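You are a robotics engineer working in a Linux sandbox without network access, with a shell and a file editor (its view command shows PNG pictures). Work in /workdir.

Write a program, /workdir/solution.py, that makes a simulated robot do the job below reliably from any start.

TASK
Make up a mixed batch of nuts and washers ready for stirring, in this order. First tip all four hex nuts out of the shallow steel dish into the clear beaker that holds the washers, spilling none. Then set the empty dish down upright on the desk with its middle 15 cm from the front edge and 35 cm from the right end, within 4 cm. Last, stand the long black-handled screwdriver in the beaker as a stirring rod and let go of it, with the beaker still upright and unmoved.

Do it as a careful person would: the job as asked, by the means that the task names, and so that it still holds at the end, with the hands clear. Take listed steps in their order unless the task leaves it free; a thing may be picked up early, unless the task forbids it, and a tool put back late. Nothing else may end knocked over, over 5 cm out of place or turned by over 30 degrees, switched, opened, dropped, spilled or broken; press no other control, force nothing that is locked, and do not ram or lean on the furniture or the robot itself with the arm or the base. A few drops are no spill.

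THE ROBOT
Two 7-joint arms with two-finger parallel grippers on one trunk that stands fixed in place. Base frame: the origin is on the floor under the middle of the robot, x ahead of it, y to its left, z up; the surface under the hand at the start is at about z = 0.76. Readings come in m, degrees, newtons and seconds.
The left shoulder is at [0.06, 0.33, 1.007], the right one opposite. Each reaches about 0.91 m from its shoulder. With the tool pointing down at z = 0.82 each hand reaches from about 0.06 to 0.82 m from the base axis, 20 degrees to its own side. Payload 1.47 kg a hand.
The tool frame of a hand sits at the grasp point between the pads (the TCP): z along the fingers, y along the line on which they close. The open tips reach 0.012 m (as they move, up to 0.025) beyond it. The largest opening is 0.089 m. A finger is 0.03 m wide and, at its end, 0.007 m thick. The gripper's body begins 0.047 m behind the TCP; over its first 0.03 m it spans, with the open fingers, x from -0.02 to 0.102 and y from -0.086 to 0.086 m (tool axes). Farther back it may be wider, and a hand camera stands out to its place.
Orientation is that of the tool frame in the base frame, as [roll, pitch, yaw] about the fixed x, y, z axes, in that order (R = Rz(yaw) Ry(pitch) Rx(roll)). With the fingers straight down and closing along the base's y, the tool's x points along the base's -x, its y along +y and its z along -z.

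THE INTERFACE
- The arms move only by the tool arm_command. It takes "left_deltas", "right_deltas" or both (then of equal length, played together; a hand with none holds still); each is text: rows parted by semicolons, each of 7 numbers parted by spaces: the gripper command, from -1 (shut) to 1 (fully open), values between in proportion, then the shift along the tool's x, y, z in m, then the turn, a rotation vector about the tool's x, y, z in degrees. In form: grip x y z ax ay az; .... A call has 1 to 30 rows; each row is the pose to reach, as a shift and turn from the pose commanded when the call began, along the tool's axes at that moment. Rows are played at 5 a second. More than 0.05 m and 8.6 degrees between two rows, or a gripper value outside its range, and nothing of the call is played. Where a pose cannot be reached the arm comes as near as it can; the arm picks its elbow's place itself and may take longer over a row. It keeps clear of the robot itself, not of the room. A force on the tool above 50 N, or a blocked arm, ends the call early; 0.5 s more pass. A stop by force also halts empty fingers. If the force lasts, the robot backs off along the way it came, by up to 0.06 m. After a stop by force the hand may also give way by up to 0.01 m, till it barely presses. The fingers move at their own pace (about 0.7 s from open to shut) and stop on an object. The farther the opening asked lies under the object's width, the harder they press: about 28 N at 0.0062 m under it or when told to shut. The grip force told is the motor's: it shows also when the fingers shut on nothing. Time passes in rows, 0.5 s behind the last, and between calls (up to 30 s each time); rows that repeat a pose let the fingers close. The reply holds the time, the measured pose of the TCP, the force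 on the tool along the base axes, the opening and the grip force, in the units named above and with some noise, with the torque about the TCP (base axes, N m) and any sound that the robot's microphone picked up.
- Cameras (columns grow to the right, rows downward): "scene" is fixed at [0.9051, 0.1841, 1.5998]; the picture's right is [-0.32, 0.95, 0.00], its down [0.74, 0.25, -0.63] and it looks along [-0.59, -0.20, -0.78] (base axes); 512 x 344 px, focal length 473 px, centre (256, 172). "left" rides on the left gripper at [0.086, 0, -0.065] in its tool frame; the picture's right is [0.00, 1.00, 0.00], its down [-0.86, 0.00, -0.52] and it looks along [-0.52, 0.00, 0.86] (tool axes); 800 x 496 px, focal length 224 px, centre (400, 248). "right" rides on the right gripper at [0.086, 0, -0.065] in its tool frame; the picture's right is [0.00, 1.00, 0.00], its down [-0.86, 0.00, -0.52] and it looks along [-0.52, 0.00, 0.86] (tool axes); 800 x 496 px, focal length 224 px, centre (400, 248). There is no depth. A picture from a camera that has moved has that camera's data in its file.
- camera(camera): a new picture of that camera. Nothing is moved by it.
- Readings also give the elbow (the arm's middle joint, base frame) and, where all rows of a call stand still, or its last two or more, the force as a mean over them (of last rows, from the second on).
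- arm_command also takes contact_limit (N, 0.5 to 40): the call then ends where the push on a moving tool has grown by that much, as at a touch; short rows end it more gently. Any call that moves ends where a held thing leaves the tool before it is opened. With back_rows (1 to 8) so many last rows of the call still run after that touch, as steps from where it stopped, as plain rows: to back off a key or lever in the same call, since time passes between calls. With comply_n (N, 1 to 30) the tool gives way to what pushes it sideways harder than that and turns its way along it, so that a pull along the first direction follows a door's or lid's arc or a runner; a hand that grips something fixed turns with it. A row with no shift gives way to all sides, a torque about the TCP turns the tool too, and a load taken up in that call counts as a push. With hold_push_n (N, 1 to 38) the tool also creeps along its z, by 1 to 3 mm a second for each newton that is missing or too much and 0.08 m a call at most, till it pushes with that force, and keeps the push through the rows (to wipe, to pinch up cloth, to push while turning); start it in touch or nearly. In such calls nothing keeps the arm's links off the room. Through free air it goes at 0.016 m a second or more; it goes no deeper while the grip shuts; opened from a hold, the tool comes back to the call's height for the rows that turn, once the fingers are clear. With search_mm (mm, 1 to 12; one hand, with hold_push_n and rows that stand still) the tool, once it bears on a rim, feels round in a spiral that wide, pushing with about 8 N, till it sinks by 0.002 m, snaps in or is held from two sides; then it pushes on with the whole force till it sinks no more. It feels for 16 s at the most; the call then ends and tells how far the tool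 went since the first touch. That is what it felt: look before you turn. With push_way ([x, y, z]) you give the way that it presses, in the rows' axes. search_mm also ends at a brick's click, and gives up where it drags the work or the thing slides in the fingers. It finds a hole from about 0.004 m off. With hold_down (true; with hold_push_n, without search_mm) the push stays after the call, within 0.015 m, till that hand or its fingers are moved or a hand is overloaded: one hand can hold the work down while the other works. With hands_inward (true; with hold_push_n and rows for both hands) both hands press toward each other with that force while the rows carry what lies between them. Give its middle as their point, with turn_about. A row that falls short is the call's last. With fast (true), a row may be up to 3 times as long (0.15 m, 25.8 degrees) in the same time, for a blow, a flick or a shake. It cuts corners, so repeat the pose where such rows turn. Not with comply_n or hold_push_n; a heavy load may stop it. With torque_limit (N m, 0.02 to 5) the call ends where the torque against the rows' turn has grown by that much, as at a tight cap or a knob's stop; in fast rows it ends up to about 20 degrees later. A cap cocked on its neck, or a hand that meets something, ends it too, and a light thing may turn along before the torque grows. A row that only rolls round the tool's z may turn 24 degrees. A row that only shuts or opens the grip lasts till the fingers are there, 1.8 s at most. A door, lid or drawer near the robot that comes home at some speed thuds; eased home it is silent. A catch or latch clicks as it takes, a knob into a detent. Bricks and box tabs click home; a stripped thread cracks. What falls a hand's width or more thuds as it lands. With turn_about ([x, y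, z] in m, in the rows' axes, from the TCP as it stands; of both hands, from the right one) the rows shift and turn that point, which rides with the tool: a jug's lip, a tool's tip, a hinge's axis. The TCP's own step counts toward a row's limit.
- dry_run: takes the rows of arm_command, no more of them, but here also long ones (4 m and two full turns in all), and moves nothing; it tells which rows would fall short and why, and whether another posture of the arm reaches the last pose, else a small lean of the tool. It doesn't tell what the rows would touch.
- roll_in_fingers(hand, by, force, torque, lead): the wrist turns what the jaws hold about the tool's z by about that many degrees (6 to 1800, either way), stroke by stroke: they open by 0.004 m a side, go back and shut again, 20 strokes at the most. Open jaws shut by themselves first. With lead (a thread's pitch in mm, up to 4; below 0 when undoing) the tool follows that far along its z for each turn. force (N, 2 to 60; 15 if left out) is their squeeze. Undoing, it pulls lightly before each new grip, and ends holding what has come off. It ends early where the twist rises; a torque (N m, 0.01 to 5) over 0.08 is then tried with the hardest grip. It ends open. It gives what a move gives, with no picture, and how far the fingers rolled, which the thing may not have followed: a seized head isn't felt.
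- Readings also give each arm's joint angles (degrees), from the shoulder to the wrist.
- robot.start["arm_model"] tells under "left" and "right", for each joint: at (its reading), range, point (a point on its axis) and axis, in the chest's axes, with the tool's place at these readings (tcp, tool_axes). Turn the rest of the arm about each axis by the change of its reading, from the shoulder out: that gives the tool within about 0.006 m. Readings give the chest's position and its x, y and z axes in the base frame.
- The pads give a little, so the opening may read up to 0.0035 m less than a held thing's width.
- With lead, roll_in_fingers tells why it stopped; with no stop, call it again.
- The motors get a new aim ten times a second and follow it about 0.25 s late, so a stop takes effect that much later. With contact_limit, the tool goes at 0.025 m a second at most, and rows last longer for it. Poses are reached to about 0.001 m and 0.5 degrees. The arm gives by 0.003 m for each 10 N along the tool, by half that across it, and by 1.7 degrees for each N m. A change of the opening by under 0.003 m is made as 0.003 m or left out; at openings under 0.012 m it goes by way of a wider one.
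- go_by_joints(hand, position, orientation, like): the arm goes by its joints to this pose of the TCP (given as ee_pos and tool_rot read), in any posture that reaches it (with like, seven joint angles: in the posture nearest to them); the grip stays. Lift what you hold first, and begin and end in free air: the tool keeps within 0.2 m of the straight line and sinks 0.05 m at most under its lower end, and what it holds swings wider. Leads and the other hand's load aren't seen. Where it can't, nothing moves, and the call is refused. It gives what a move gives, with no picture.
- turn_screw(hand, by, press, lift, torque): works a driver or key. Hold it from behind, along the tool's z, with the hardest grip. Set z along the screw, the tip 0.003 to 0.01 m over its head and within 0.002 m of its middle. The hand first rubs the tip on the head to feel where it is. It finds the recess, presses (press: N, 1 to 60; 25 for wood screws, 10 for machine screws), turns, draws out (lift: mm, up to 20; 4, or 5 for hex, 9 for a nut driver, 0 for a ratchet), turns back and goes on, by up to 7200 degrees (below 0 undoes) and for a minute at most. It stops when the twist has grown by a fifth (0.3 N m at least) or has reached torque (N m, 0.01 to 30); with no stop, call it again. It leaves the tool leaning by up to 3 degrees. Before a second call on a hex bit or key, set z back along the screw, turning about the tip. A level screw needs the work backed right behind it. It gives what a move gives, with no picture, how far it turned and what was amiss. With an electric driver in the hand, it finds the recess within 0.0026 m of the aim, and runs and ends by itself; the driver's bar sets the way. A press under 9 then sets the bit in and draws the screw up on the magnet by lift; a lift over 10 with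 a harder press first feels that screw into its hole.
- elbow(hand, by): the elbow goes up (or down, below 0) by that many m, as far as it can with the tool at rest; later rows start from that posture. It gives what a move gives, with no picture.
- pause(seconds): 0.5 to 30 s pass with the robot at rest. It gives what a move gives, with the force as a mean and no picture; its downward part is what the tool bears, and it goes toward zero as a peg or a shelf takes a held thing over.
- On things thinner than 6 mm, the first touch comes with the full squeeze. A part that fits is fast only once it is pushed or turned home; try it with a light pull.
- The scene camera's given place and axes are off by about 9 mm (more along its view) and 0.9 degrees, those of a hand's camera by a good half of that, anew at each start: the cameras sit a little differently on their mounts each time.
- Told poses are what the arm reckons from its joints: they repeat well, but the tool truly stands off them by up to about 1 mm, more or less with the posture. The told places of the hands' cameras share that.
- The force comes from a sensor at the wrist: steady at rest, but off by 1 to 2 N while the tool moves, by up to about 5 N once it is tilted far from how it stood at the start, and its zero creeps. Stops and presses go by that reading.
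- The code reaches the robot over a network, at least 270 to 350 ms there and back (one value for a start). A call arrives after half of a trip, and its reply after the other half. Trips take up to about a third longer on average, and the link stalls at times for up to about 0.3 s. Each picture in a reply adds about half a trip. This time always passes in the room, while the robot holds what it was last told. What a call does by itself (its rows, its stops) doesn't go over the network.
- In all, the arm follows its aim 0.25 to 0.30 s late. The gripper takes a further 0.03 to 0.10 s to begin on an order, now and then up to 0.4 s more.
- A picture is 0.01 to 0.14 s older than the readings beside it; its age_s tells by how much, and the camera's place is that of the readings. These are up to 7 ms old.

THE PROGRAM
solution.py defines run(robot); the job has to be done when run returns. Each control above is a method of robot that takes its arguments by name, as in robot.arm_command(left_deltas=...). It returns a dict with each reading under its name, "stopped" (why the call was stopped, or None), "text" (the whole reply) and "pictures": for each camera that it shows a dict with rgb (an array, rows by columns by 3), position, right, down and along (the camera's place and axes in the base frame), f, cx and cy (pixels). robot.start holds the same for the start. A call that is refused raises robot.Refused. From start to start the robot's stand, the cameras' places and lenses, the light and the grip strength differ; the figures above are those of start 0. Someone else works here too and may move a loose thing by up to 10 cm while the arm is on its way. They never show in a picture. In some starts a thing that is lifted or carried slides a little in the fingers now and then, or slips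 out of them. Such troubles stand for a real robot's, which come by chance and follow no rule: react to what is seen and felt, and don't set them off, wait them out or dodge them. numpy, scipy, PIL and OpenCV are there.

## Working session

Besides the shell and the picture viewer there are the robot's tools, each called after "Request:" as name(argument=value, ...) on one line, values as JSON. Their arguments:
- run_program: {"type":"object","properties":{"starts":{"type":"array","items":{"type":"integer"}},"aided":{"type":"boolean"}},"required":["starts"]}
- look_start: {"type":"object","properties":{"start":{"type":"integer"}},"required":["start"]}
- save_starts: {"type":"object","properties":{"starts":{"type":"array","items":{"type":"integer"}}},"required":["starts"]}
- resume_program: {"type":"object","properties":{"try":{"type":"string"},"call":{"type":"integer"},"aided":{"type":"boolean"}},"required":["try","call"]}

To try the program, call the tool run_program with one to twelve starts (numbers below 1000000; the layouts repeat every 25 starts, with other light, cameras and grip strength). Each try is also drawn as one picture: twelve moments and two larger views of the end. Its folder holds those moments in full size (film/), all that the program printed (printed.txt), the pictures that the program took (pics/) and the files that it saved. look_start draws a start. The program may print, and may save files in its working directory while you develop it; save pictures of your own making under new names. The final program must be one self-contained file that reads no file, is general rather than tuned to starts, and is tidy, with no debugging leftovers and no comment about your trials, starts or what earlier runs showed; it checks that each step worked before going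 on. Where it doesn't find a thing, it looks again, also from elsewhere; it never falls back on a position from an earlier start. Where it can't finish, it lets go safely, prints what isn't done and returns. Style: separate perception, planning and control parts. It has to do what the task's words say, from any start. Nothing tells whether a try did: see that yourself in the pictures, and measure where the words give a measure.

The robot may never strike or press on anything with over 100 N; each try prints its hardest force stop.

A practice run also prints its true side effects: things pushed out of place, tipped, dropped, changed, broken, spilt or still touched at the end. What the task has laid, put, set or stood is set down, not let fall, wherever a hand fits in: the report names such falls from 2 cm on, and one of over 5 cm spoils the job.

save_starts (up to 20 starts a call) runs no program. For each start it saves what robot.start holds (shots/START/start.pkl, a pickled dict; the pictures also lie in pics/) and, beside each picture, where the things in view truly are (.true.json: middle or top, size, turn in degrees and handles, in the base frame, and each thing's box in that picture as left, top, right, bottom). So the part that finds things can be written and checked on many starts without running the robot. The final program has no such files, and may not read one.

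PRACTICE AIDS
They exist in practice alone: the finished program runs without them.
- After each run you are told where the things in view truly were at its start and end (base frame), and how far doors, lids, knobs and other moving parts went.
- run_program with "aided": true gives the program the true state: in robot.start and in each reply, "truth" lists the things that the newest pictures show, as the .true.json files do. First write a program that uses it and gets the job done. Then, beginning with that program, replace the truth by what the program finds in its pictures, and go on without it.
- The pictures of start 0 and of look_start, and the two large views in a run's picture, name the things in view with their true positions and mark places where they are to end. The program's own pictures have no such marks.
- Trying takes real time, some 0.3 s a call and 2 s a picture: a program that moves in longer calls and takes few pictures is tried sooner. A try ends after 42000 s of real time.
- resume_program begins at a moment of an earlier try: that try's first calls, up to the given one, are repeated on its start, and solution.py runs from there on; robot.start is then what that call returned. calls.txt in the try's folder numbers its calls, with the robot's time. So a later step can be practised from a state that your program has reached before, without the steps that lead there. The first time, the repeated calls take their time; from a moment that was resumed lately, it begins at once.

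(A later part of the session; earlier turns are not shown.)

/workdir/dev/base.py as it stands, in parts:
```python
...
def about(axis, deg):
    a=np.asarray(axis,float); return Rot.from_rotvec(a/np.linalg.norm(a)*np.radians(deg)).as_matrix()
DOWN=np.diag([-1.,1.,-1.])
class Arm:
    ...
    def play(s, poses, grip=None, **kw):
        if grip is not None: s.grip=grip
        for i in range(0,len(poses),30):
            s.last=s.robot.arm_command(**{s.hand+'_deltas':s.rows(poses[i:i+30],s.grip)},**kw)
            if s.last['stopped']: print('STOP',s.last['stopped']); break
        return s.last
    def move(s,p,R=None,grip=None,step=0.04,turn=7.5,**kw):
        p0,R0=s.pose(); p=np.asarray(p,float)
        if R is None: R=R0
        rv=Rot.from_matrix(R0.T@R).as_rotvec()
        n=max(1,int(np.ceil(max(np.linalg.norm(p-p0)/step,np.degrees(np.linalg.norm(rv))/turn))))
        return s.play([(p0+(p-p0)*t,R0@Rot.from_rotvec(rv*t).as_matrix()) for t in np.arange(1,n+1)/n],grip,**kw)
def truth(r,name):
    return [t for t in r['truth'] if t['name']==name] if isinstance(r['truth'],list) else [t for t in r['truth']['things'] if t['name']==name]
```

```bash
cd /workdir; for s in 8 3; do echo == $s; head -18 runs/005_start$s/printed.txt | grep -v STOP | sed -e 's/F \[.*\] gap/gap/' -e 's/\[[^]]*\] |/|/' | cut -c1-200; done; grep -l MOVED runs/005*/printed.txt; grep -h '^back' runs/005*/printed.txt | sed 's/.*inhand//'; grep -h '^lift' runs/005*/printed.txt | grep 'gap 0.00' | sed 's/.*gap\(.......\).*inhand/\1/'
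```

```text
== 8
pre 5.0 [ 0.486 -0.177  0.837] gap 0.0216 | [0.54, -0.13, 0.77] -90.0 0 inhand [ 0.662 42.564 88.452] bk [0.52, 0.032, 0.807] 
down 9.2 [ 0.497 -0.165  0.789] gap 0.0216 | [0.54, -0.13, 0.77] -90.0 0 inhand [-0.855 44.355 37.707] bk [0.52, 0.032, 0.807] 
shut 10.3 [ 0.497 -0.164  0.79 ] gap 0.0065 | [0.536, -0.131, 0.77] -88.0 0 inhand [ 0.682 40.325 36.99 ] bk [0.52, 0.032, 0.807] 
lift 12.2 [ 0.497 -0.164  0.809] gap 0.0061 | [0.536, -0.132, 0.788] -88.0 2 inhand [-0.02  39.392 37.856] bk [0.52, 0.032, 0.807] 
up 14.6 [ 0.497 -0.165  0.92 ] gap 0.0061 | [0.536, -0.133, 0.898] -88.0 2 inhand [-0.096 39.19  38.207] bk [0.52, 0.032, 0.807] 
over 19.1 [0.433 0.081 0.902] gap 0.0061 | [0.483, 0.075, 0.881] -135.0 2 inhand [-0.333 39.202 37.741] bk [0.52, 0.032, 0.807] 
phi 40 24.4 [0.45  0.06  0.934] gap 0.0061 | [0.486, 0.071, 0.894] -136.0 41 inhand [-0.285 38.7   38.384] bk [0.52, 0.032, 0.807] 
phi 60 27.2 [0.466 0.04  0.941] gap 0.0061 | [0.493, 0.062, 0.899] -137.0 61 inhand [-0.214 39.233 38.255] bk [0.52, 0.032, 0.807] 
phi 75 31.0 [0.479 0.023 0.944] gap 0.0061 | [0.5, 0.054, 0.904] -139.0 76 inhand [-0.132 39.124 38.326] bk [0.52, 0.032, 0.807] 
phi 90 34.9 [0.493 0.005 0.94 ] gap 0.0061 | [0.507, 0.044, 0.904] -141.0 91 inhand [-0.719 39.14  38.177] bk [0.521, 0.031, 0.807] thud
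phi 110 37.9 [ 0.511 -0.017  0.932] gap 0.0061 | [0.518, 0.031, 0.906] -143.0 111 inhand [-0.539 39.122 39.02 ] bk [0.521, 0.031, 0.807] 
back 42.0 [0.435 0.08  0.901] gap 0.0061 | [0.485, 0.073, 0.879] -135.0 2 inhand [-0.874 39.31  38.335] bk [0.521, 0.031, 0.807] 
carry 45.6 [ 0.419 -0.194  0.92 ] gap 0.0061 | [0.469, -0.2, 0.898] -134.0 2 inhand [-0.569 38.976 38.112] bk [0.521, 0.031, 0.807] 
low 47.7 [ 0.419 -0.195  0.8  ] gap 0.0061 | [0.469, -0.201, 0.778] -134.0 2 inhand [-0.47  38.687 38.416] bk [0.521, 0.031, 0.807] 
set 51.0 [ 0.419 -0.195  0.791] gap 0.0061 | [0.47, -0.202, 0.77] -135.0 1 inhand [-0.99  40.05  38.296] bk [0.521, 0.031, 0.807] 
free 55.2 [ 0.39  -0.192  0.866] gap 0.022 | [0.47, -0.202, 0.77] -135.0 0 inhand [ -0.234  40.887 118.525] bk [0.521, 0.031, 0.807] 
== 3
pre 4.7 [ 0.535 -0.176  0.836] gap 0.022 | [0.59, -0.13, 0.77] -90.0 0 inhand [-0.564 43.729 87.372] bk [0.57, 0.032, 0.807] 
down 8.7 [ 0.549 -0.165  0.79 ] gap 0.022 | [0.59, -0.13, 0.77] -90.0 0 inhand [ 0.386 43.17  37.993] bk [0.57, 0.032, 0.807] 
shut 10.3 [ 0.549 -0.165  0.79 ] gap 0.0065 | [0.588, -0.131, 0.77] -89.0 0 inhand [ 0.867 40.769 37.797] bk [0.57, 0.032, 0.807] 
lift 12.2 [ 0.549 -0.165  0.81 ] gap 0.0061 | [0.588, -0.131, 0.789] -89.0 2 inhand [ 0.455 40.463 38.36 ] bk [0.57, 0.032, 0.807] 
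up 14.6 [ 0.549 -0.165  0.92 ] gap 0.0061 | [0.588, -0.132, 0.898] -89.0 2 inhand [ 0.439 39.975 39.244] bk [0.57, 0.032, 0.807] 
over 19.1 [0.485 0.086 0.9  ] gap 0.0061 | [0.535, 0.078, 0.878] -139.0 2 inhand [ 0.495 38.924 39.122] bk [0.57, 0.032, 0.807] 
phi 40 24.2 [0.501 0.062 0.934] gap 0.0061 | [0.538, 0.072, 0.894] -140.0 41 inhand [ 0.254 39.257 39.25 ] bk [0.57, 0.032, 0.807] 
phi 60 27.3 [0.517 0.043 0.942] gap 0.0061 | [0.546, 0.065, 0.9] -141.0 62 inhand [ 0.939 39.676 39.375] bk [0.57, 0.032, 0.807] 
phi 75 31.4 [0.528 0.025 0.944] gap 0.0061 | [0.551, 0.057, 0.904] -142.0 76 inhand [ 1.158 39.547 39.96 ] bk [0.57, 0.032, 0.807] 
phi 90 35.3 [0.542 0.005 0.94 ] gap 0.0061 | [0.559, 0.045, 0.905] -143.0 91 inhand [ 1.181 39.395 39.829] bk [0.57, 0.031, 0.807] thud, thud, thud
phi 110 38.1 [ 0.558 -0.017  0.932] gap 0.0061 | [0.568, 0.032, 0.906] -142.0 109 inhand [ 0.099 39.937 40.144] bk [0.57, 0.031, 0.807] 
back 42.9 [0.486 0.085 0.901] gap 0.0061 | [0.537, 0.076, 0.875] -145.0 6 inhand [-0.142 39.423 42.768] bk [0.57, 0.031, 0.807] 
carry 47.4 [ 0.469 -0.192  0.921] gap 0.0061 | [0.52, -0.202, 0.895] -145.0 6 inhand [-0.936 39.726 42.776] bk [0.57, 0.031, 0.807] 
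low 49.6 [ 0.469 -0.192  0.801] gap 0.0055 | [0.522, -0.202, 0.772] -145.0 4 inhand [-0.506 40.105 46.234] bk [0.57, 0.031, 0.807] 
set 51.2 [ 0.469 -0.192  0.8  ] gap 0.0055 | [0.522, -0.201, 0.772] -145.0 3 inhand [ 0.147 40.506 45.32 ] bk [0.57, 0.031, 0.807] 
free 55.5 [ 0.44  -0.188  0.874] gap 0.022 | [0.522, -0.202, 0.77] -145.0 0 inhand [ -0.579  40.733 126.985] bk [0.57, 0.031, 0.807] 
pre 68.5 [0.581 0.19  0.85 ] gap 0.0547 | [0.522, 0.17, 0.769] -71.0 93 inhand [-31.078   0.257  97.27 ] bk [0.57, 0.031, 0.807] 
 [ 0.634 39.95  39.028] bk [0.57, -0.018, 0.807] 
 [-0.479 39.234 38.066] bk [0.57, 0.082, 0.807] 
 [-0.142 39.423 42.768] bk [0.57, 0.031, 0.807] 
 [ 0.275 40.262 38.163] bk [0.52, 0.031, 0.807] 
 [ 0.664 40.372 38.753] bk [0.57, -0.018, 0.807] 
 [ 1.061 39.679 38.783] bk [0.57, 0.081, 0.807] 
 [ 1.422 39.211 39.04 ] bk [0.57, 0.031, 0.807] 
 [-0.874 39.31  38.335] bk [0.521, 0.031, 0.807] 
 0.0061 [ 0.657 39.806 39.585] bk [0.57, -0.018, 0.807] 
 0.006  [-0.069 39.762 38.614] bk [0.57, 0.082, 0.807] 
 0.0061 [ 0.455 40.463 38.36 ] bk [0.57, 0.032, 0.807] 
 0.0059 [ 0.685 39.567 37.694] bk [0.52, 0.032, 0.807] 
 0.006  [ 0.273 40.759 38.912] bk [0.57, -0.018, 0.807] 
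 0.0061 [-0.353 40.122 38.776] bk [0.57, 0.082, 0.807] 
 0.0061 [ 0.158 40.151 38.431] bk [0.57, 0.032, 0.807] 
 0.0061 [-0.02  39.392 37.856] bk [0.52, 0.032, 0.807] 
```

```bash
cd /workdir && cat dev/base.py > solution.py; cat >> solution.py <<'E'
Z=np.array([0,0,1.])
def hd(a): return np.array([np.cos(np.radians(a)),np.sin(np.radians(a)),0])
S=np.radians(21)
def gripR(a):
    w=hd(a); z=-np.cos(S)*Z+np.sin(S)*w; y=(np.cos(S)*w+np.sin(S)*Z); return np.c_[np.cross(y,z),y,z]
def toolR(a,p):
    R=np.c_[hd(a),np.cross(-Z,hd(a)),-Z]
    return about(np.cross(Z,hd(a)),p)@R
def gcmd(gap): return gap/0.0888*2-1
class Lost(Exception): pass
def run(robot):
    import io,contextlib
    log=[]; buf=io.StringIO()
    try:
        with contextlib.redirect_stdout(buf): job(robot,log)
    except Lost: pass
    finally:
        pickle.dump(log,open('log.pkl','wb')); open('log.txt','w').write(buf.getvalue())
        print([l[:90] for l in buf.getvalue().split('\n') if 'MOVED' in l or ('STOP' in l and 'as much as' not in l)])
def job(robot,log):
    np.set_printoptions(precision=3,suppress=True,linewidth=200)
    R=Arm(robot,'right'); L=Arm(robot,'left')
    seen={}
    def upd(r):
        for t in r['truth']:
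            if t['name'] in ('fuse dish','lab beaker','flat screwdriver'):
                seen[t['name']]=t
    def show(A,tag,name):
        r=A.last; upd(r); h=A.hand; p,Q=A.pose(); t=seen[name]
        print(tag,r['time'],p,'Fz',r[h+'_force'][2],'gap',r[h+'_finger_gap'],np.round(r[h+'_joint angles']),'|',t['centre'],t['yaw'],t['tilt'],'inhand',(Q.T@(np.array(t['centre'])-p)*1000).round(1),'bk',seen['lab beaker']['centre'],r.get('heard',''))
        if r['stopped'] and 'as much as' not in r['stopped']:
            print(r['text']); A.last=robot.pause(seconds=1); snap(h,'lost'); snap('scene','lost'); print(A.last['text'],A.last['truth']); raise Lost
    def snap(c,tag):
        r=robot.camera(camera=c); upd(r); log.append((tag,c,{k:v for k,v in r.items() if k!='pictures'},{k:v for k,v in r['pictures'][c].items() if k!='rgb'}))
    def spin(A,p,yaw0,yaw1,tilt=0):
        p0=A.pose()[0]; n=int(max(abs(yaw1-yaw0)/7.5,np.linalg.norm(p-p0)/0.04,abs(tilt)/5))+1
        A.play([(p0+(p-p0)*t,about(Z,yaw0+(yaw1-yaw0)*t)@about([0,1,0],tilt*t)@DOWN) for t in np.arange(1,n+1)/n])
    C=lambda n: np.array(seen[n]['centre'])
    upd(robot.start); D='fuse dish'; B='lab beaker'; SD='flat screwdriver'
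    spin(L,np.array([0.5,0.15,1.02]),0,15); snap('left','L1')
    spin(L,np.array([0.46,0.24,1.0]),15,105,15); snap('left','L2')
    L.move([0.42,0.36,1.1],about(Z,105)@DOWN)
    spin(R,np.array([0.5,-0.05,1.02]),0,-15); snap('right','R1')
    spin(R,np.array([0.46,-0.14,1.0]),-15,-100,15); snap('right','R2')
    R.move(C(B)+[0.03,-0.03,0.15],about(Z,-40)@DOWN); snap('right','bk')
    a=40; w=hd(a); G=gripR(a); reach=0.0245
    for k in range(3):
        dish=C(D); tip=np.r_[dish[:2],0.76]-0.0425*w+0.008*Z
        R.move(tip-G[:,2]*(reach+0.11),G,grip=gcmd(0.022)); snap('right','dish_high')
        R.move(tip-G[:,2]*(reach+0.03),G); snap('right','dish_pre'); show(R,'pre',D)
        if np.linalg.norm(C(D)-dish)>0.002: print('MOVED dish',C(D)-dish); continue
        R.move(tip-G[:,2]*reach,G,step=0.004,contact_limit=4); show(R,'down',D)
        if np.linalg.norm(C(D)-dish)>0.004: print('MOVED dish late'); R.move(R.pose()[0]-0.05*G[:,2]); continue
        break
    R.move(R.pose()[0],G,grip=gcmd(0.012)); R.move(R.pose()[0]+0.008*G[:,2],G,step=0.001,contact_limit=2); show(R,'deep',D)
    R.move(R.pose()[0],G,grip=-1); show(R,'shut',D); snap('right','shut')
    tcp_in_dish=R.pose()[0]-np.r_[C(D)[:2],0.76]
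    R.move(R.pose()[0]+0.02*Z,G,step=0.005); show(R,'lift',D); snap('right','lift')
    R.move(R.pose()[0]+0.11*Z,G,step=0.015); show(R,'up',D); snap('right','up')
    for k in range(3):
        bk=C(B)-[0,0.002,0]
        rad=np.degrees(np.arctan2(bk[1]+.33,bk[0]-.06)); az=rad-90; u=hd(az); Y=about(Z,az+45-a)
        ax=np.cross(Z,u)
        def pose(phi,h):
            Rr=about(ax,phi); lip=np.r_[bk[:2],0.855+h]-0.008*u
            return lip+Rr@(Y@tcp_in_dish-0.05*u-0.019*Z), Rr@Y@G
        R.move(*pose(0,0.035),step=0.015,turn=4); show(R,'over',D)
        if np.linalg.norm(C(B)-[0,0.002,0]-bk)<0.003: break
        print('MOVED beaker',C(B)-bk)
    R.move(*pose(20,0.025),turn=3); 
    for phi,h in [(55,0.015),(75,0.003),(90,0),(110,0)]:
        R.move(*pose(phi,h),turn=1.0 if 60<phi<100 else 2); show(R,'phi %d'%phi,D)
        if phi in (55,110): snap('right','phi%d'%phi)
    R.play([pose(p,0.0+0.035*(110-p)/110) for p in range(105,-1,-7)]); show(R,'back',D); snap('right','back')
    goal=np.r_[np.array(truth(robot.start,'desk front')[0]['top'][:2])+[0.02,-0.45],0.76]
    R.move(goal+Y@tcp_in_dish+0.13*Z,Y@G,step=0.02); show(R,'carry',D); R.move(goal+Y@tcp_in_dish+0.015*Z,Y@G,step=0.02); show(R,'low',D); snap('right','low')
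    R.move(goal+Y@tcp_in_dish-0.005*Z,Y@G,step=0.001,contact_limit=2); show(R,'set',D)
    R.move(R.pose()[0],Y@G,grip=gcmd(0.022)); R.move(R.pose()[0]-0.11*(Y@G)[:,2],step=0.01); show(R,'free',D); snap('right','free')
    R.move(C(B)+[0.03,-0.03,0.15],about(Z,-40)@DOWN,grip=1); snap('right','bk2')
    R.move(C(B)+[0.0,-0.17,0.23],about(Z,-20)@about([1,0,0],25)@DOWN)
    spin(L,np.r_[C(SD)[:2],0.96]+0.055*hd(19),105,199); snap('left','sd_high')
    for k in range(3):
        sd=C(SD); a=seen[SD]['yaw']+90; G=toolR(a,0)
        g=np.r_[sd[:2],0.772]+0.055*hd(a); tcp=g+0.014*Z
        L.move(tcp+0.06*Z,G,grip=gcmd(0.05)); snap('left','sd_pre'); show(L,'pre',SD)
        if np.linalg.norm(C(SD)-sd)>0.002: print('MOVED sd',C(SD)-sd); continue
        L.move(tcp,G,step=0.004,contact_limit=4); show(L,'down',SD)
        if np.linalg.norm(C(SD)-sd)>0.004: print('MOVED sd late'); L.move(L.pose()[0]+0.06*Z); continue
        break
    L.move(L.pose()[0],G,grip=-1); show(L,'shut',SD)
    p,Q=L.pose(); axis=np.cos(.05)*hd(a)+np.sin(.05)*Z; tip_t=Q.T@(C(SD)-0.097*axis-p); print('tip_t',tip_t)
    L.move(p+0.02*Z,step=0.005); show(L,'lift',SD)
    L.move(p+0.14*Z,step=0.02); show(L,'up',SD)
    bk=C(B)-[0,0.002,0]; a=np.degrees(np.arctan2(bk[1]-.33,bk[0]-.06))+45
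    def sp(lean,off,z):
        Q=toolR(a,-87+lean); return np.r_[bk[:2],z]-off*hd(a)-Q@tip_t,Q
    L.move(*sp(20,0.0,0.875),step=0.02,turn=5); show(L,'over',SD); snap('right','sd_over'); show(L,'over',SD)
    if np.linalg.norm(C(B)-[0,0.002,0]-bk)>0.003: print('MOVED beaker2'); bk=C(B)-[0,0.002,0]; L.move(*sp(20,0.0,0.875),step=0.02,turn=5)
    L.move(*sp(20,0.02,0.84),step=0.01); 
    L.move(*sp(22,0.025,0.80),step=0.01); show(L,'in',SD); snap('right','sd_in')
    L.move(*sp(22,0.025,0.755),step=0.002,contact_limit=1.5); show(L,'touch',SD)
    p,Q=L.pose(); zt=(p+Q@tip_t)[2]; print('tipz',zt)
    L.move(*sp(26,0.025,zt+0.001),turn=1); show(L,'lean',SD)
    p,Q=L.pose()
    L.move(p,Q,grip=gcmd(0.035)); L.last=robot.pause(seconds=1); show(L,'open',SD)
    L.move(p,Q,grip=gcmd(0.07));  L.move(p-0.08*Q[:,2],Q,step=0.01); show(L,'away',SD); snap('left','end');snap('right','end')
E
cp solution.py dev/aided2.py
```

```text
(no output)
```

Request:
run_program(starts=[9,10,11,12,13,14,15,16,17,18,19,20], aided=true)

```text
start 9: the program ran to its end; ended at 122 s after 65 calls; force stops 0; side effects: none; picture: runs/006_start9/film.png
truly, at the start (base frame, m): fuse dish middle [0.59, -0.18, 0.77], turned -90.0 degrees; lab beaker middle [0.57, -0.018, 0.807], turned -90.0 degrees; nut middle [0.577, -0.167, 0.768], turned -90.0 degrees; nut middle [0.577, -0.193, 0.768], turned -90.0 degrees; nut middle [0.603, -0.167, 0.768], turned -90.0 degrees; nut middle [0.603, -0.193, 0.768], turned -90.0 degrees; desk front top [0.5, 0.2, 0.76], turned -90.0 degrees; flat screwdriver middle [0.522, 0.12, 0.769], turned -71.0 degrees
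truly, at the end (base frame, m): fuse dish middle [0.523, -0.252, 0.77], turned -139.0 degrees; lab beaker middle [0.569, -0.018, 0.807], turned -91.0 degrees; nut middle [0.548, -0.018, 0.77], turned 156.0 degrees; nut middle [0.574, -0.041, 0.768], turned 112.0 degrees; nut middle [0.573, -0.014, 0.771], turned -139.0 degrees; nut middle [0.591, -0.026, 0.775], turned 55.0 degrees; desk front top [0.5, 0.2, 0.76], turned -90.0 degrees; flat screwdriver middle [0.588, -0.019, 0.852], turned -60.0 degrees; washer middle [0.554, -0.031, 0.765], turned -93.0 degrees; washer middle [0.562, -0.003, 0.765], turned -95.0 degrees; washer middle [0.586, -0.019, 0.765], turned -90.0 degrees; new sender float middle [0.74, -0.17, 0.775], turned -90.0 degrees; soldering iron middle [0.871, -0.03, 0.8], turned 0.0 degrees; shop rag middle [0.708, -0.371, 0.771], its own corners [[0.735, -0.367, 0.761], [0.803, -0.424, 0.761], [0.7, -0.417, 0.771], [0.64, -0.35, 0.761]], 52% lying open; fuse holder cap middle [0.742, 0.228, 0.821], turned -90.0 degrees; large hose clamp middle [0.825, -0.205, 0.769], turned -70.0 degrees
truly, parts that move: tester switch turns from -10 (shut) to 10 (open) degrees: -10 at the start, -10 to -10 on the way, -10 at the end; keyboard tray slides from 0 (shut) to 280 (open) mm: 0 at the start, 0 to 0 on the way, 0 at the end; monitor power key slides from 0 (shut) to 1 (open) mm: -0 at the start, -0 to -0 on the way, -0 at the end; fuel gauge needle turns from 0 (shut) to 100 (open) degrees: -0 at the start, -0 to -0 on the way, -0 at the end; soldering iron power key slides from 0 (shut) to 1 (open) mm: -0 at the start, -0 to -0 on the way, -0 at the end
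[]

start 10: the program ran to its end; ended at 127 s after 65 calls; force stops 0; side effects: none; picture: runs/006_start10/film.png
truly, at the start (base frame, m): fuse dish middle [0.59, -0.08, 0.77], turned -90.0 degrees; lab beaker middle [0.57, 0.082, 0.807], turned -90.0 degrees; nut middle [0.577, -0.067, 0.768], turned -90.0 degrees; nut middle [0.577, -0.093, 0.768], turned -90.0 degrees; nut middle [0.603, -0.067, 0.768], turned -90.0 degrees; nut middle [0.603, -0.093, 0.768], turned -90.0 degrees; desk front top [0.5, 0.3, 0.76], turned -90.0 degrees; flat screwdriver middle [0.522, 0.22, 0.769], turned -71.0 degrees
truly, at the end (base frame, m): fuse dish middle [0.521, -0.15, 0.77], turned -135.0 degrees; lab beaker middle [0.57, 0.081, 0.807], turned -90.0 degrees; nut middle [0.581, 0.061, 0.768], turned 178.0 degrees; nut middle [0.549, 0.078, 0.77], turned 53.0 degrees; nut middle [0.589, 0.076, 0.775], turned -126.0 degrees; nut middle [0.584, 0.084, 0.773], turned 49.0 degrees; desk front top [0.5, 0.3, 0.76], turned -90.0 degrees; flat screwdriver middle [0.591, 0.088, 0.857], turned -61.0 degrees; washer middle [0.561, 0.069, 0.765], turned -91.0 degrees; washer middle [0.563, 0.093, 0.765], turned -90.0 degrees; washer middle [0.584, 0.084, 0.765], turned -91.0 degrees; new sender float middle [0.74, -0.07, 0.775], turned -90.0 degrees; soldering iron middle [0.871, 0.07, 0.8], turned 0.0 degrees; shop rag middle [0.708, -0.271, 0.771], its own corners [[0.735, -0.267, 0.761], [0.803, -0.324, 0.761], [0.7, -0.317, 0.771], [0.64, -0.25, 0.761]], 52% lying open; fuse holder cap middle [0.742, 0.328, 0.821], turned -90.0 degrees; large hose clamp middle [0.825, -0.105, 0.769], turned -70.0 degrees
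truly, parts that move: tester switch turns from -10 (shut) to 10 (open) degrees: -10 at the start, -10 to -10 on the way, -10 at the end; fuel gauge needle turns from 0 (shut) to 100 (open) degrees: -0 at the start, -0 to -0 on the way, -0 at the end; soldering iron power key slides from 0 (shut) to 1 (open) mm: -0 at the start, -0 to -0 on the way, -0 at the end; monitor power key slides from 0 (shut) to 1 (open) mm: -0 at the start, -0 to -0 on the way, -0 at the end
[]

start 11: the program ran to its end; ended at 131 s after 65 calls; force stops 0; side effects: none; picture: runs/006_start11/film.png
truly, at the start (base frame, m): fuse dish middle [0.59, -0.13, 0.77], turned -90.0 degrees; lab beaker middle [0.57, 0.032, 0.807], turned -90.0 degrees; nut middle [0.577, -0.117, 0.768], turned -90.0 degrees; nut middle [0.577, -0.143, 0.768], turned -90.0 degrees; nut middle [0.603, -0.117, 0.768], turned -90.0 degrees; nut middle [0.603, -0.143, 0.768], turned -90.0 degrees; desk front top [0.5, 0.25, 0.76], turned -90.0 degrees; flat screwdriver middle [0.522, 0.17, 0.769], turned -71.0 degrees; washer middle [0.562, 0.043, 0.765], turned -90.0 degrees
truly, at the end (base frame, m): fuse dish middle [0.524, -0.199, 0.77], turned -142.0 degrees; lab beaker middle [0.57, 0.031, 0.807], turned -90.0 degrees; nut middle [0.57, 0.029, 0.771], turned 15.0 degrees; nut middle [0.576, 0.009, 0.768], turned 77.0 degrees; nut middle [0.588, 0.025, 0.77], turned -170.0 degrees; nut middle [0.553, 0.019, 0.771], turned -57.0 degrees; desk front top [0.5, 0.25, 0.76], turned -90.0 degrees; flat screwdriver middle [0.587, 0.035, 0.85], turned -63.0 degrees; washer middle [0.56, 0.022, 0.765], turned -81.0 degrees; washer middle [0.56, 0.046, 0.765], turned -91.0 degrees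; washer middle [0.582, 0.037, 0.765], turned -71.0 degrees; new sender float middle [0.74, -0.12, 0.775], turned -90.0 degrees; soldering iron middle [0.871, 0.02, 0.8], turned 0.0 degrees; shop rag middle [0.708, -0.321, 0.771], its own corners [[0.735, -0.317, 0.761], [0.803, -0.374, 0.761], [0.7, -0.367, 0.771], [0.64, -0.3, 0.761]], 52% lying open; fuse holder cap middle [0.742, 0.278, 0.821], turned -90.0 degrees; large hose clamp middle [0.825, -0.155, 0.769], turned -70.0 degrees
truly, parts that move: tester switch turns from -10 (shut) to 10 (open) degrees: -10 at the start, -10 to -10 on the way, -10 at the end; monitor power key slides from 0 (shut) to 1 (open) mm: -0 at the start, -0 to -0 on the way, -0 at the end; fuel gauge needle turns from 0 (shut) to 100 (open) degrees: -0 at the start, -0 to -0 on the way, -0 at the end; soldering iron power key slides from 0 (shut) to 1 (open) mm: -0 at the start, -0 to -0 on the way, -0 at the end
[]

start 12: the program ran to its end; ended at 40 s after 26 calls; force stops 0; side effects: none; picture: runs/006_start12/film.png
truly, at the start (base frame, m): fuse dish middle [0.54, -0.13, 0.77], turned -90.0 degrees; lab beaker middle [0.52, 0.032, 0.807], turned -90.0 degrees; nut middle [0.527, -0.117, 0.768], turned -90.0 degrees; nut middle [0.527, -0.143, 0.768], turned -90.0 degrees; nut middle [0.553, -0.117, 0.768], turned -90.0 degrees; nut middle [0.553, -0.143, 0.768], turned -90.0 degrees; desk front top [0.45, 0.25, 0.76], turned -90.0 degrees; flat screwdriver middle [0.472, 0.17, 0.769], turned -71.0 degrees
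truly, at the end (base frame, m): fuse dish middle [0.543, -0.126, 0.77], turned -90.0 degrees; lab beaker middle [0.52, 0.032, 0.807], turned -90.0 degrees; nut middle [0.532, -0.112, 0.768], turned -90.0 degrees; nut middle [0.532, -0.138, 0.768], turned -89.0 degrees; nut middle [0.557, -0.113, 0.768], turned -90.0 degrees; nut middle [0.557, -0.138, 0.768], turned -90.0 degrees; desk front top [0.45, 0.25, 0.76], turned -90.0 degrees; flat screwdriver middle [0.472, 0.17, 0.769], turned -71.0 degrees; washer middle [0.512, 0.017, 0.765], turned -90.0 degrees; new sender float middle [0.69, -0.12, 0.775], turned -90.0 degrees; washer middle [0.535, 0.03, 0.765], turned -90.0 degrees; shop rag middle [0.658, -0.321, 0.771], its own corners [[0.685, -0.317, 0.761], [0.753, -0.374, 0.761], [0.65, -0.367, 0.771], [0.59, -0.3, 0.761]], 52% lying open; large hose clamp middle [0.775, -0.155, 0.769], turned -70.0 degrees; solder dispenser middle [0.82, -0.061, 0.768], turned -10.0 degrees; soldering iron middle [0.821, 0.02, 0.8], turned 0.0 degrees; soldering iron power key middle [0.792, 0.019, 0.809], slid to -0.0 (shut 0.0, open 0.001)
truly, parts that move: tester switch turns from -10 (shut) to 10 (open) degrees: -10 at the start, -10 to -10 on the way, -10 at the end; monitor power key slides from 0 (shut) to 1 (open) mm: -0 at the start, -0 to -0 on the way, -0 at the end; fuel gauge needle turns from 0 (shut) to 100 (open) degrees: -0 at the start, -0 to -0 on the way, -0 at the end; soldering iron power key slides from 0 (shut) to 1 (open) mm: -0 at the start, -0 to -0 on the way, -0 at the end
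['STOP stopped in row 1 (right hand): the held thing left the tool; the commanded pose is no']

start 13: the program ran to its end; ended at 129 s after 65 calls; force stops 0; side effects: none; picture: runs/006_start13/film.png
truly, at the start (base frame, m): fuse dish middle [0.59, -0.18, 0.77], turned -90.0 degrees; lab beaker middle [0.57, -0.018, 0.807], turned -90.0 degrees; nut middle [0.577, -0.167, 0.768], turned -90.0 degrees; nut middle [0.577, -0.193, 0.768], turned -90.0 degrees; nut middle [0.603, -0.167, 0.768], turned -90.0 degrees; nut middle [0.603, -0.193, 0.768], turned -90.0 degrees; desk front top [0.5, 0.2, 0.76], turned -90.0 degrees; flat screwdriver middle [0.522, 0.12, 0.769], turned -71.0 degrees
truly, at the end (base frame, m): fuse dish middle [0.521, -0.25, 0.77], turned -143.0 degrees; lab beaker middle [0.57, -0.019, 0.807], turned -90.0 degrees; nut middle [0.58, -0.04, 0.769], turned -97.0 degrees; nut middle [0.56, -0.029, 0.775], turned 116.0 degrees; nut middle [0.572, -0.003, 0.768], turned -88.0 degrees; nut middle [0.571, -0.025, 0.773], turned 167.0 degrees; desk front top [0.5, 0.2, 0.76], turned -90.0 degrees; flat screwdriver middle [0.588, -0.018, 0.85], turned -63.0 degrees; washer middle [0.553, -0.012, 0.765], turned -90.0 degrees; washer middle [0.56, -0.035, 0.765], turned -91.0 degrees; washer middle [0.587, -0.018, 0.765], turned -90.0 degrees; new sender float middle [0.74, -0.17, 0.775], turned -90.0 degrees; soldering iron middle [0.871, -0.03, 0.8], turned 0.0 degrees; shop rag middle [0.708, -0.371, 0.771], its own corners [[0.735, -0.367, 0.761], [0.803, -0.424, 0.761], [0.7, -0.417, 0.771], [0.64, -0.35, 0.761]], 52% lying open; fuse holder cap middle [0.742, 0.228, 0.821], turned -90.0 degrees; large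 hose clamp middle [0.825, -0.205, 0.769], turned -70.0 degrees
truly, parts that move: tester switch turns from -10 (shut) to 10 (open) degrees: -10 at the start, -10 to -10 on the way, -10 at the end; keyboard tray slides from 0 (shut) to 280 (open) mm: 0 at the start, 0 to 0 on the way, 0 at the end; fuel gauge needle turns from 0 (shut) to 100 (open) degrees: -0 at the start, -0 to -0 on the way, -0 at the end; soldering iron power key slides from 0 (shut) to 1 (open) mm: -0 at the start, -0 to -0 on the way, -0 at the end; monitor power key slides from 0 (shut) to 1 (open) mm: -0 at the start, -0 to -0 on the way, -0 at the end
[]

start 14: the program ran to its end; ended at 127 s after 65 calls; force stops 0; side effects: none; picture: runs/006_start14/film.png
truly, at the start (base frame, m): fuse dish middle [0.59, -0.08, 0.77], turned -90.0 degrees; lab beaker middle [0.57, 0.082, 0.807], turned -90.0 degrees; nut middle [0.577, -0.067, 0.768], turned -90.0 degrees; nut middle [0.577, -0.093, 0.768], turned -90.0 degrees; nut middle [0.603, -0.067, 0.768], turned -90.0 degrees; nut middle [0.603, -0.093, 0.768], turned -90.0 degrees; desk front top [0.5, 0.3, 0.76], turned -90.0 degrees; flat screwdriver middle [0.522, 0.22, 0.769], turned -71.0 degrees
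truly, at the end (base frame, m): fuse dish middle [0.523, -0.151, 0.77], turned -141.0 degrees; lab beaker middle [0.57, 0.081, 0.807], turned -90.0 degrees; nut middle [0.572, 0.06, 0.77], turned -40.0 degrees; nut middle [0.547, 0.083, 0.772], turned -81.0 degrees; nut middle [0.568, 0.093, 0.771], turned -114.0 degrees; nut middle [0.59, 0.064, 0.772], turned -127.0 degrees; desk front top [0.5, 0.3, 0.76], turned -90.0 degrees; flat screwdriver middle [0.587, 0.085, 0.85], turned -62.0 degrees; washer middle [0.559, 0.066, 0.765], turned -93.0 degrees; washer middle [0.562, 0.094, 0.765], turned -90.0 degrees; washer middle [0.587, 0.089, 0.765], turned -92.0 degrees; new sender float middle [0.74, -0.07, 0.775], turned -90.0 degrees; soldering iron middle [0.871, 0.07, 0.8], turned 0.0 degrees; shop rag middle [0.708, -0.271, 0.771], its own corners [[0.735, -0.267, 0.761], [0.803, -0.324, 0.761], [0.7, -0.317, 0.771], [0.64, -0.25, 0.761]], 52% lying open; fuse holder cap middle [0.742, 0.328, 0.821], turned -90.0 degrees; large hose clamp middle [0.825, -0.105, 0.769], turned -70.0 degrees
truly, parts that move: tester switch turns from -10 (shut) to 10 (open) degrees: -10 at the start, -10 to -10 on the way, -10 at the end; fuel gauge needle turns from 0 (shut) to 100 (open) degrees: -0 at the start, -0 to -0 on the way, -0 at the end; soldering iron power key slides from 0 (shut) to 1 (open) mm: -0 at the start, -0 to -0 on the way, -0 at the end; monitor power key slides from 0 (shut) to 1 (open) mm: -0 at the start, -0 to -0 on the way, -0 at the end
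[]

start 15: the program ran to its end; ended at 127 s after 65 calls; force stops 0; side effects: none; picture: runs/006_start15/film.png
truly, at the start (base frame, m): fuse dish middle [0.59, -0.13, 0.77], turned -90.0 degrees; lab beaker middle [0.57, 0.032, 0.807], turned -90.0 degrees; nut middle [0.577, -0.117, 0.768], turned -90.0 degrees; nut middle [0.577, -0.143, 0.768], turned -90.0 degrees; nut middle [0.603, -0.117, 0.768], turned -90.0 degrees; nut middle [0.603, -0.143, 0.768], turned -90.0 degrees; desk front top [0.5, 0.25, 0.76], turned -90.0 degrees; flat screwdriver middle [0.522, 0.17, 0.769], turned -71.0 degrees
truly, at the end (base frame, m): fuse dish middle [0.52, -0.2, 0.77], turned -139.0 degrees; lab beaker middle [0.57, 0.031, 0.807], turned -90.0 degrees; nut middle [0.575, 0.012, 0.768], turned 127.0 degrees; nut middle [0.584, 0.046, 0.77], turned 74.0 degrees; nut middle [0.584, 0.026, 0.775], turned 137.0 degrees; nut middle [0.548, 0.036, 0.775], turned -81.0 degrees; desk front top [0.5, 0.25, 0.76], turned -90.0 degrees; flat screwdriver middle [0.589, 0.033, 0.852], turned -62.0 degrees; washer middle [0.552, 0.027, 0.765], turned -98.0 degrees; washer middle [0.564, 0.047, 0.765], turned -90.0 degrees; washer middle [0.586, 0.032, 0.765], turned -88.0 degrees; new sender float middle [0.74, -0.12, 0.775], turned -90.0 degrees; soldering iron middle [0.871, 0.02, 0.8], turned 0.0 degrees; shop rag middle [0.708, -0.321, 0.771], its own corners [[0.735, -0.317, 0.761], [0.803, -0.374, 0.761], [0.7, -0.367, 0.771], [0.64, -0.3, 0.761]], 52% lying open; fuse holder cap middle [0.742, 0.278, 0.821], turned -90.0 degrees; large hose clamp middle [0.825, -0.155, 0.769], turned -70.0 degrees
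truly, parts that move: tester switch turns from -10 (shut) to 10 (open) degrees: -10 at the start, -10 to -10 on the way, -10 at the end; monitor power key slides from 0 (shut) to 1 (open) mm: -0 at the start, -0 to -0 on the way, -0 at the end; fuel gauge needle turns from 0 (shut) to 100 (open) degrees: -0 at the start, -0 to -0 on the way, -0 at the end; soldering iron power key slides from 0 (shut) to 1 (open) mm: -0 at the start, -0 to -0 on the way, -0 at the end
[]

start 16: the program ran to its end; ended at 129 s after 65 calls; force stops 0; side effects: none; picture: runs/006_start16/film.png
truly, at the start (base frame, m): fuse dish middle [0.59, -0.08, 0.77], turned -90.0 degrees; lab beaker middle [0.57, 0.082, 0.807], turned -90.0 degrees; nut middle [0.577, -0.067, 0.768], turned -90.0 degrees; nut middle [0.577, -0.093, 0.768], turned -90.0 degrees; nut middle [0.603, -0.067, 0.768], turned -90.0 degrees; nut middle [0.603, -0.093, 0.768], turned -90.0 degrees; desk front top [0.5, 0.3, 0.76], turned -90.0 degrees; flat screwdriver middle [0.522, 0.22, 0.769], turned -71.0 degrees
truly, at the end (base frame, m): fuse dish middle [0.522, -0.148, 0.77], turned -138.0 degrees; lab beaker middle [0.57, 0.081, 0.807], turned -90.0 degrees; nut middle [0.592, 0.076, 0.771], turned -165.0 degrees; nut middle [0.58, 0.06, 0.768], turned -163.0 degrees; nut middle [0.584, 0.099, 0.773], turned 130.0 degrees; nut middle [0.548, 0.077, 0.769], turned -78.0 degrees; desk front top [0.5, 0.3, 0.76], turned -90.0 degrees; flat screwdriver middle [0.59, 0.088, 0.857], turned -63.0 degrees; washer middle [0.56, 0.063, 0.765], turned -88.0 degrees; washer middle [0.562, 0.095, 0.765], turned -91.0 degrees; washer middle [0.587, 0.081, 0.765], turned -89.0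 degrees; new sender float middle [0.74, -0.07, 0.775], turned -90.0 degrees; soldering iron middle [0.871, 0.07, 0.8], turned 0.0 degrees; shop rag middle [0.708, -0.271, 0.771], its own corners [[0.735, -0.267, 0.761], [0.803, -0.324, 0.761], [0.7, -0.317, 0.771], [0.64, -0.25, 0.761]], 52% lying open; fuse holder cap middle [0.742, 0.328, 0.821], turned -90.0 degrees; large hose clamp middle [0.825, -0.105, 0.769], turned -70.0 degrees
truly, parts that move: tester switch turns from -10 (shut) to 10 (open) degrees: -10 at the start, -10 to -10 on the way, -10 at the end; monitor power key slides from 0 (shut) to 1 (open) mm: -0 at the start, -0 to -0 on the way, -0 at the end; soldering iron power key slides from 0 (shut) to 1 (open) mm: -0 at the start, -0 to -0 on the way, -0 at the end
[]

start 17: the program ran to its end; ended at 134 s after 65 calls; force stops 0; side effects: none; picture: runs/006_start17/film.png
truly, at the start (base frame, m): fuse dish middle [0.59, -0.13, 0.77], turned -90.0 degrees; lab beaker middle [0.57, 0.032, 0.807], turned -90.0 degrees; nut middle [0.577, -0.117, 0.768], turned -90.0 degrees; nut middle [0.577, -0.143, 0.768], turned -90.0 degrees; nut middle [0.603, -0.117, 0.768], turned -90.0 degrees; nut middle [0.603, -0.143, 0.768], turned -90.0 degrees; desk front top [0.5, 0.25, 0.76], turned -90.0 degrees; flat screwdriver middle [0.522, 0.17, 0.769], turned -71.0 degrees
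truly, at the end (base frame, m): fuse dish middle [0.522, -0.199, 0.77], turned -142.0 degrees; lab beaker middle [0.57, 0.031, 0.807], turned -90.0 degrees; nut middle [0.591, 0.032, 0.771], turned 125.0 degrees; nut middle [0.581, 0.048, 0.77], turned 126.0 degrees; nut middle [0.58, 0.013, 0.769], turned -140.0 degrees; nut middle [0.557, 0.037, 0.775], turned 32.0 degrees; desk front top [0.5, 0.25, 0.76], turned -90.0 degrees; flat screwdriver middle [0.589, 0.034, 0.852], turned -62.0 degrees; washer middle [0.552, 0.023, 0.765], turned -90.0 degrees; washer middle [0.56, 0.046, 0.765], turned -91.0 degrees; washer middle [0.583, 0.031, 0.765], turned -89.0 degrees; new sender float middle [0.74, -0.12, 0.775], turned -90.0 degrees; soldering iron middle [0.871, 0.02, 0.8], turned 0.0 degrees; shop rag middle [0.708, -0.321, 0.771], its own corners [[0.735, -0.317, 0.761], [0.803, -0.374, 0.761], [0.7, -0.367, 0.771], [0.64, -0.3, 0.761]], 52% lying open; fuse holder cap middle [0.742, 0.278, 0.821], turned -90.0 degrees; large hose clamp middle [0.825, -0.155, 0.769], turned -70.0 degrees
truly, parts that move: tester switch turns from -10 (shut) to 10 (open) degrees: -10 at the start, -10 to -10 on the way, -10 at the end; monitor power key slides from 0 (shut) to 1 (open) mm: -0 at the start, -0 to -0 on the way, -0 at the end; fuel gauge needle turns from 0 (shut) to 100 (open) degrees: -0 at the start, -0 to -0 on the way, -0 at the end; soldering iron power key slides from 0 (shut) to 1 (open) mm: -0 at the start, -0 to -0 on the way, -0 at the end
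[]

start 18: the program ran to its end; ended at 131 s after 65 calls; force stops 0; side effects: none; picture: runs/006_start18/film.png
truly, at the start (base frame, m): fuse dish middle [0.59, -0.08, 0.77], turned -90.0 degrees; lab beaker middle [0.57, 0.082, 0.807], turned -90.0 degrees; nut middle [0.577, -0.067, 0.768], turned -90.0 degrees; nut middle [0.577, -0.093, 0.768], turned -90.0 degrees; nut middle [0.603, -0.067, 0.768], turned -90.0 degrees; nut middle [0.603, -0.093, 0.768], turned -90.0 degrees; desk front top [0.5, 0.3, 0.76], turned -90.0 degrees; flat screwdriver middle [0.522, 0.22, 0.769], turned -71.0 degrees
truly, at the end (base frame, m): fuse dish middle [0.521, -0.15, 0.77], turned -135.0 degrees; lab beaker middle [0.57, 0.082, 0.807], turned -90.0 degrees; nut middle [0.591, 0.086, 0.771], turned 161.0 degrees; nut middle [0.562, 0.088, 0.771], turned -175.0 degrees; nut middle [0.578, 0.061, 0.768], turned 122.0 degrees; nut middle [0.575, 0.1, 0.77], turned -168.0 degrees; desk front top [0.5, 0.3, 0.76], turned -90.0 degrees; flat screwdriver middle [0.589, 0.087, 0.852], turned -58.0 degrees; washer middle [0.553, 0.072, 0.765], turned -90.0 degrees; washer middle [0.559, 0.095, 0.765], turned -89.0 degrees; washer middle [0.585, 0.082, 0.765], turned -87.0 degrees; new sender float middle [0.74, -0.07, 0.775], turned -90.0 degrees; soldering iron middle [0.871, 0.07, 0.8], turned 0.0 degrees; shop rag middle [0.708, -0.271, 0.771], its own corners [[0.735, -0.267, 0.761], [0.803, -0.324, 0.761], [0.7, -0.317, 0.771], [0.64, -0.25, 0.761]], 52% lying open; fuse holder cap middle [0.742, 0.328, 0.821], turned -90.0 degrees; large hose clamp middle [0.825, -0.105, 0.769], turned -70.0 degrees
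truly, parts that move: tester switch turns from -10 (shut) to 10 (open) degrees: -10 at the start, -10 to -10 on the way, -10 at the end; monitor power key slides from 0 (shut) to 1 (open) mm: -0 at the start, -0 to -0 on the way, -0 at the end; fuel gauge needle turns from 0 (shut) to 100 (open) degrees: -0 at the start, -0 to -0 on the way, -0 at the end; soldering iron power key slides from 0 (shut) to 1 (open) mm: -0 at the start, -0 to -0 on the way, -0 at the end
[]

start 19: the program ran to its end; ended at 127 s after 65 calls; force stops 0; side effects: none; picture: runs/006_start19/film.png
truly, at the start (base frame, m): fuse dish middle [0.59, -0.13, 0.77], turned -90.0 degrees; lab beaker middle [0.57, 0.032, 0.807], turned -90.0 degrees; nut middle [0.577, -0.117, 0.768], turned -90.0 degrees; nut middle [0.577, -0.143, 0.768], turned -90.0 degrees; nut middle [0.603, -0.117, 0.768], turned -90.0 degrees; nut middle [0.603, -0.143, 0.768], turned -90.0 degrees; desk front top [0.5, 0.25, 0.76], turned -90.0 degrees; flat screwdriver middle [0.522, 0.17, 0.769], turned -71.0 degrees
truly, at the end (base frame, m): fuse dish middle [0.523, -0.199, 0.77], turned -143.0 degrees; lab beaker middle [0.57, 0.031, 0.807], turned -90.0 degrees; nut middle [0.566, 0.038, 0.775], turned 36.0 degrees; nut middle [0.569, 0.012, 0.768], turned 178.0 degrees; nut middle [0.584, 0.012, 0.772], turned -125.0 degrees; nut middle [0.595, 0.03, 0.775], turned -90.0 degrees; desk front top [0.5, 0.25, 0.76], turned -90.0 degrees; flat screwdriver middle [0.59, 0.032, 0.852], turned -62.0 degrees; washer middle [0.552, 0.024, 0.765], turned -120.0 degrees; washer middle [0.563, 0.047, 0.765], turned -92.0 degrees; washer middle [0.585, 0.031, 0.765], turned -89.0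 degrees; new sender float middle [0.74, -0.12, 0.775], turned -90.0 degrees; soldering iron middle [0.871, 0.02, 0.8], turned 0.0 degrees; shop rag middle [0.708, -0.321, 0.771], its own corners [[0.735, -0.317, 0.761], [0.803, -0.374, 0.761], [0.7, -0.367, 0.771], [0.64, -0.3, 0.761]], 52% lying open; fuse holder cap middle [0.742, 0.278, 0.821], turned -90.0 degrees; large hose clamp middle [0.825, -0.155, 0.769], turned -70.0 degrees
truly, parts that move: tester switch turns from -10 (shut) to 10 (open) degrees: -10 at the start, -10 to -10 on the way, -10 at the end; monitor power key slides from 0 (shut) to 1 (open) mm: -0 at the start, -0 to -0 on the way, -0 at the end; fuel gauge needle turns from 0 (shut) to 100 (open) degrees: -0 at the start, -0 to -0 on the way, -0 at the end; soldering iron power key slides from 0 (shut) to 1 (open) mm: -0 at the start, -0 to -0 on the way, -0 at the end
[]

start 20: the program ran to its end; ended at 129 s after 65 calls; force stops 0; side effects: none; picture: runs/006_start20/film.png
truly, at the start (base frame, m): fuse dish middle [0.59, -0.08, 0.77], turned -90.0 degrees; lab beaker middle [0.57, 0.082, 0.807], turned -90.0 degrees; nut middle [0.577, -0.067, 0.768], turned -90.0 degrees; nut middle [0.577, -0.093, 0.768], turned -90.0 degrees; nut middle [0.603, -0.067, 0.768], turned -90.0 degrees; nut middle [0.603, -0.093, 0.768], turned -90.0 degrees; desk front top [0.5, 0.3, 0.76], turned -90.0 degrees; flat screwdriver middle [0.522, 0.22, 0.769], turned -71.0 degrees
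truly, at the end (base frame, m): fuse dish middle [0.521, -0.15, 0.77], turned -135.0 degrees; lab beaker middle [0.57, 0.081, 0.807], turned -90.0 degrees; nut middle [0.566, 0.095, 0.771], turned -150.0 degrees; nut middle [0.548, 0.08, 0.771], turned -110.0 degrees; nut middle [0.59, 0.085, 0.771], turned -83.0 degrees; nut middle [0.583, 0.061, 0.768], turned 166.0 degrees; desk front top [0.5, 0.3, 0.76], turned -90.0 degrees; flat screwdriver middle [0.589, 0.084, 0.852], turned -60.0 degrees; washer middle [0.553, 0.07, 0.765], turned -60.0 degrees; washer middle [0.562, 0.095, 0.765], turned -89.0 degrees; washer middle [0.589, 0.082, 0.765], turned -90.0 degrees; new sender float middle [0.74, -0.07, 0.775], turned -90.0 degrees; soldering iron middle [0.871, 0.07, 0.8], turned 0.0 degrees; shop rag middle [0.708, -0.271, 0.771], its own corners [[0.735, -0.267, 0.761], [0.803, -0.324, 0.761], [0.7, -0.317, 0.771], [0.64, -0.25, 0.761]], 52% lying open; large hose clamp middle [0.825, -0.105, 0.769], turned -70.0 degrees; fuse holder cap middle [0.742, 0.328, 0.821], turned -90.0 degrees
truly, parts that move: tester switch turns from -10 (shut) to 10 (open) degrees: -10 at the start, -10 to -10 on the way, -10 at the end; fuel gauge needle turns from 0 (shut) to 100 (open) degrees: -0 at the start, -0 to -0 on the way, -0 at the end; soldering iron power key slides from 0 (shut) to 1 (open) mm: -0 at the start, -0 to -0 on the way, -0 at the end; monitor power key slides from 0 (shut) to 1 (open) mm: -0 at the start, -0 to -0 on the way, -0 at the end
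[]
```

```bash
cd /workdir; sed -e 's/\[[^]]*\] |/|/' runs/006_start12/log.txt | cut -c1-220 | grep -v '^left\|^chest\|^right_[jewt]' | head -24; for s in 9 10 11 13 14 15 16 17 18 19 20; do echo -n "$s: "; grep -E '^(lift|up|over|phi 75|back|low|in|touch) ' runs/006_start$s/log.txt | sed -e 's/.*inhand \[\([^]]*\)\].*/\1/' | awk '{printf "(%d %d %d)",$1,$2,$3}'; echo; done
```

```text
pre 24.7 [ 0.494 -0.169  0.819] Fz -0.2 gap 0.0216 | [0.54, -0.13, 0.77] -90.0 0 inhand [ 0.2 39.1 67.3] bk [0.52, 0.032, 0.807] 
down 27.8 [ 0.501 -0.164  0.791] Fz -0.6 gap 0.0216 | [0.54, -0.13, 0.77] -90.0 0 inhand [ 0.7 40.9 37.8] bk [0.52, 0.032, 0.807] 
STOP stopped in row 6 (right hand): the force on the tool changed by as much as was asked; the commanded pose now lies on the row's line, as far along as the tool got
deep 31.5 [ 0.502 -0.163  0.788] Fz -0.1 gap 0.0116 | [0.54, -0.13, 0.77] -90.0 0 inhand [ 0.4 40.5 34.5] bk [0.52, 0.032, 0.807] 
shut 32.6 [ 0.502 -0.162  0.788] Fz 0.3 gap 0.006 | [0.54, -0.13, 0.77] -90.0 0 inhand [ 0.1 40.2 34.9] bk [0.52, 0.032, 0.807] 
lift 35.1 [ 0.501 -0.162  0.808] Fz -1.1 gap 0.0065 | [0.54, -0.13, 0.787] -90.0 3 inhand [-0.1 39.7 37.4] bk [0.52, 0.032, 0.807] 
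STOP stopped in row 1 (right hand): the held thing left the tool; the commanded pose is now the measured one
up 36.7 [ 0.501 -0.163  0.818] Fz -0.3 gap 0.0 | [0.543, -0.126, 0.77] -90.0 0 inhand [ 1.1 34.8 64.8] bk [0.52, 0.032, 0.807] 
time: 36.7
right_force: [-0.2, -0.1, -0.3]
right_finger_gap: 0.0
right_grasp_force: 20.2
right joints allow a turn about the tool's z of: [340.0, -30.0]
stopped in row 1 (right hand): the held thing left the tool; the commanded pose is now the measured one
time: 38.6
right_force: [-0.1, 0.0, -0.5]
right_mean force: [-0.07, 0.05, -0.42]
right_finger_gap: 0.0
right_grasp_force: 20.3
9: (0 40 35)(0 40 35)(0 39 35)(0 40 35)(0 39 35)(-1 40 40)(-54 0 22)(-54 0 22)(-55 0 22)(-55 0 22)(-54 0 21)(-54 0 22)
10: (1 40 38)(0 40 39)(0 38 38)(0 39 39)(0 39 38)(0 40 38)(-54 0 17)(-54 0 17)(-55 0 17)(-55 0 17)(-54 0 16)(-55 -1 16)
11: (0 39 35)(1 40 34)(1 39 38)(1 39 38)(0 39 38)(1 39 40)(-54 0 16)(-54 0 17)(-56 0 16)(-56 0 16)(-56 0 15)(-56 0 15)
13: (0 39 36)(0 39 36)(0 40 35)(0 39 35)(0 40 35)(0 40 36)(-55 0 17)(-55 0 17)(-55 0 17)(-55 0 17)(-56 0 17)(-56 0 16)
14: (0 40 36)(0 39 36)(1 39 37)(1 39 37)(0 39 43)(0 39 43)(-54 0 16)(-54 -1 18)(-55 0 21)(-55 0 21)(-55 0 21)(-55 0 21)
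15: (0 39 35)(0 39 35)(0 39 36)(0 39 36)(0 39 35)(0 39 35)(-55 0 16)(-55 0 16)(-55 0 16)(-55 0 16)(-54 0 16)(-54 0 15)
16: (0 39 35)(0 39 35)(0 39 35)(0 39 35)(0 39 35)(2 39 38)(-53 0 17)(-53 0 18)(-53 0 18)(-53 0 18)(-53 0 19)(-53 0 19)
17: (1 40 40)(1 39 40)(1 39 40)(1 38 40)(1 39 39)(1 39 40)(-54 0 16)(-54 0 16)(-54 0 15)(-54 0 15)(-54 0 16)(-55 0 16)
18: (0 40 35)(0 40 35)(0 39 35)(0 39 36)(0 39 35)(1 40 35)(-54 0 17)(-54 0 16)(-54 0 17)(-54 0 17)(-54 0 17)(-54 -1 17)
19: (0 40 35)(0 39 35)(0 40 36)(1 39 35)(1 39 36)(0 39 42)(-54 -1 16)(-54 -1 16)(-54 0 20)(-54 0 20)(-54 0 20)(-54 0 19)
20: (0 39 36)(0 40 38)(0 39 38)(0 39 38)(0 39 38)(0 40 38)(-54 -1 17)(-54 -1 16)(-56 0 26)(-56 0 26)(-56 0 26)(-56 0 26)
```

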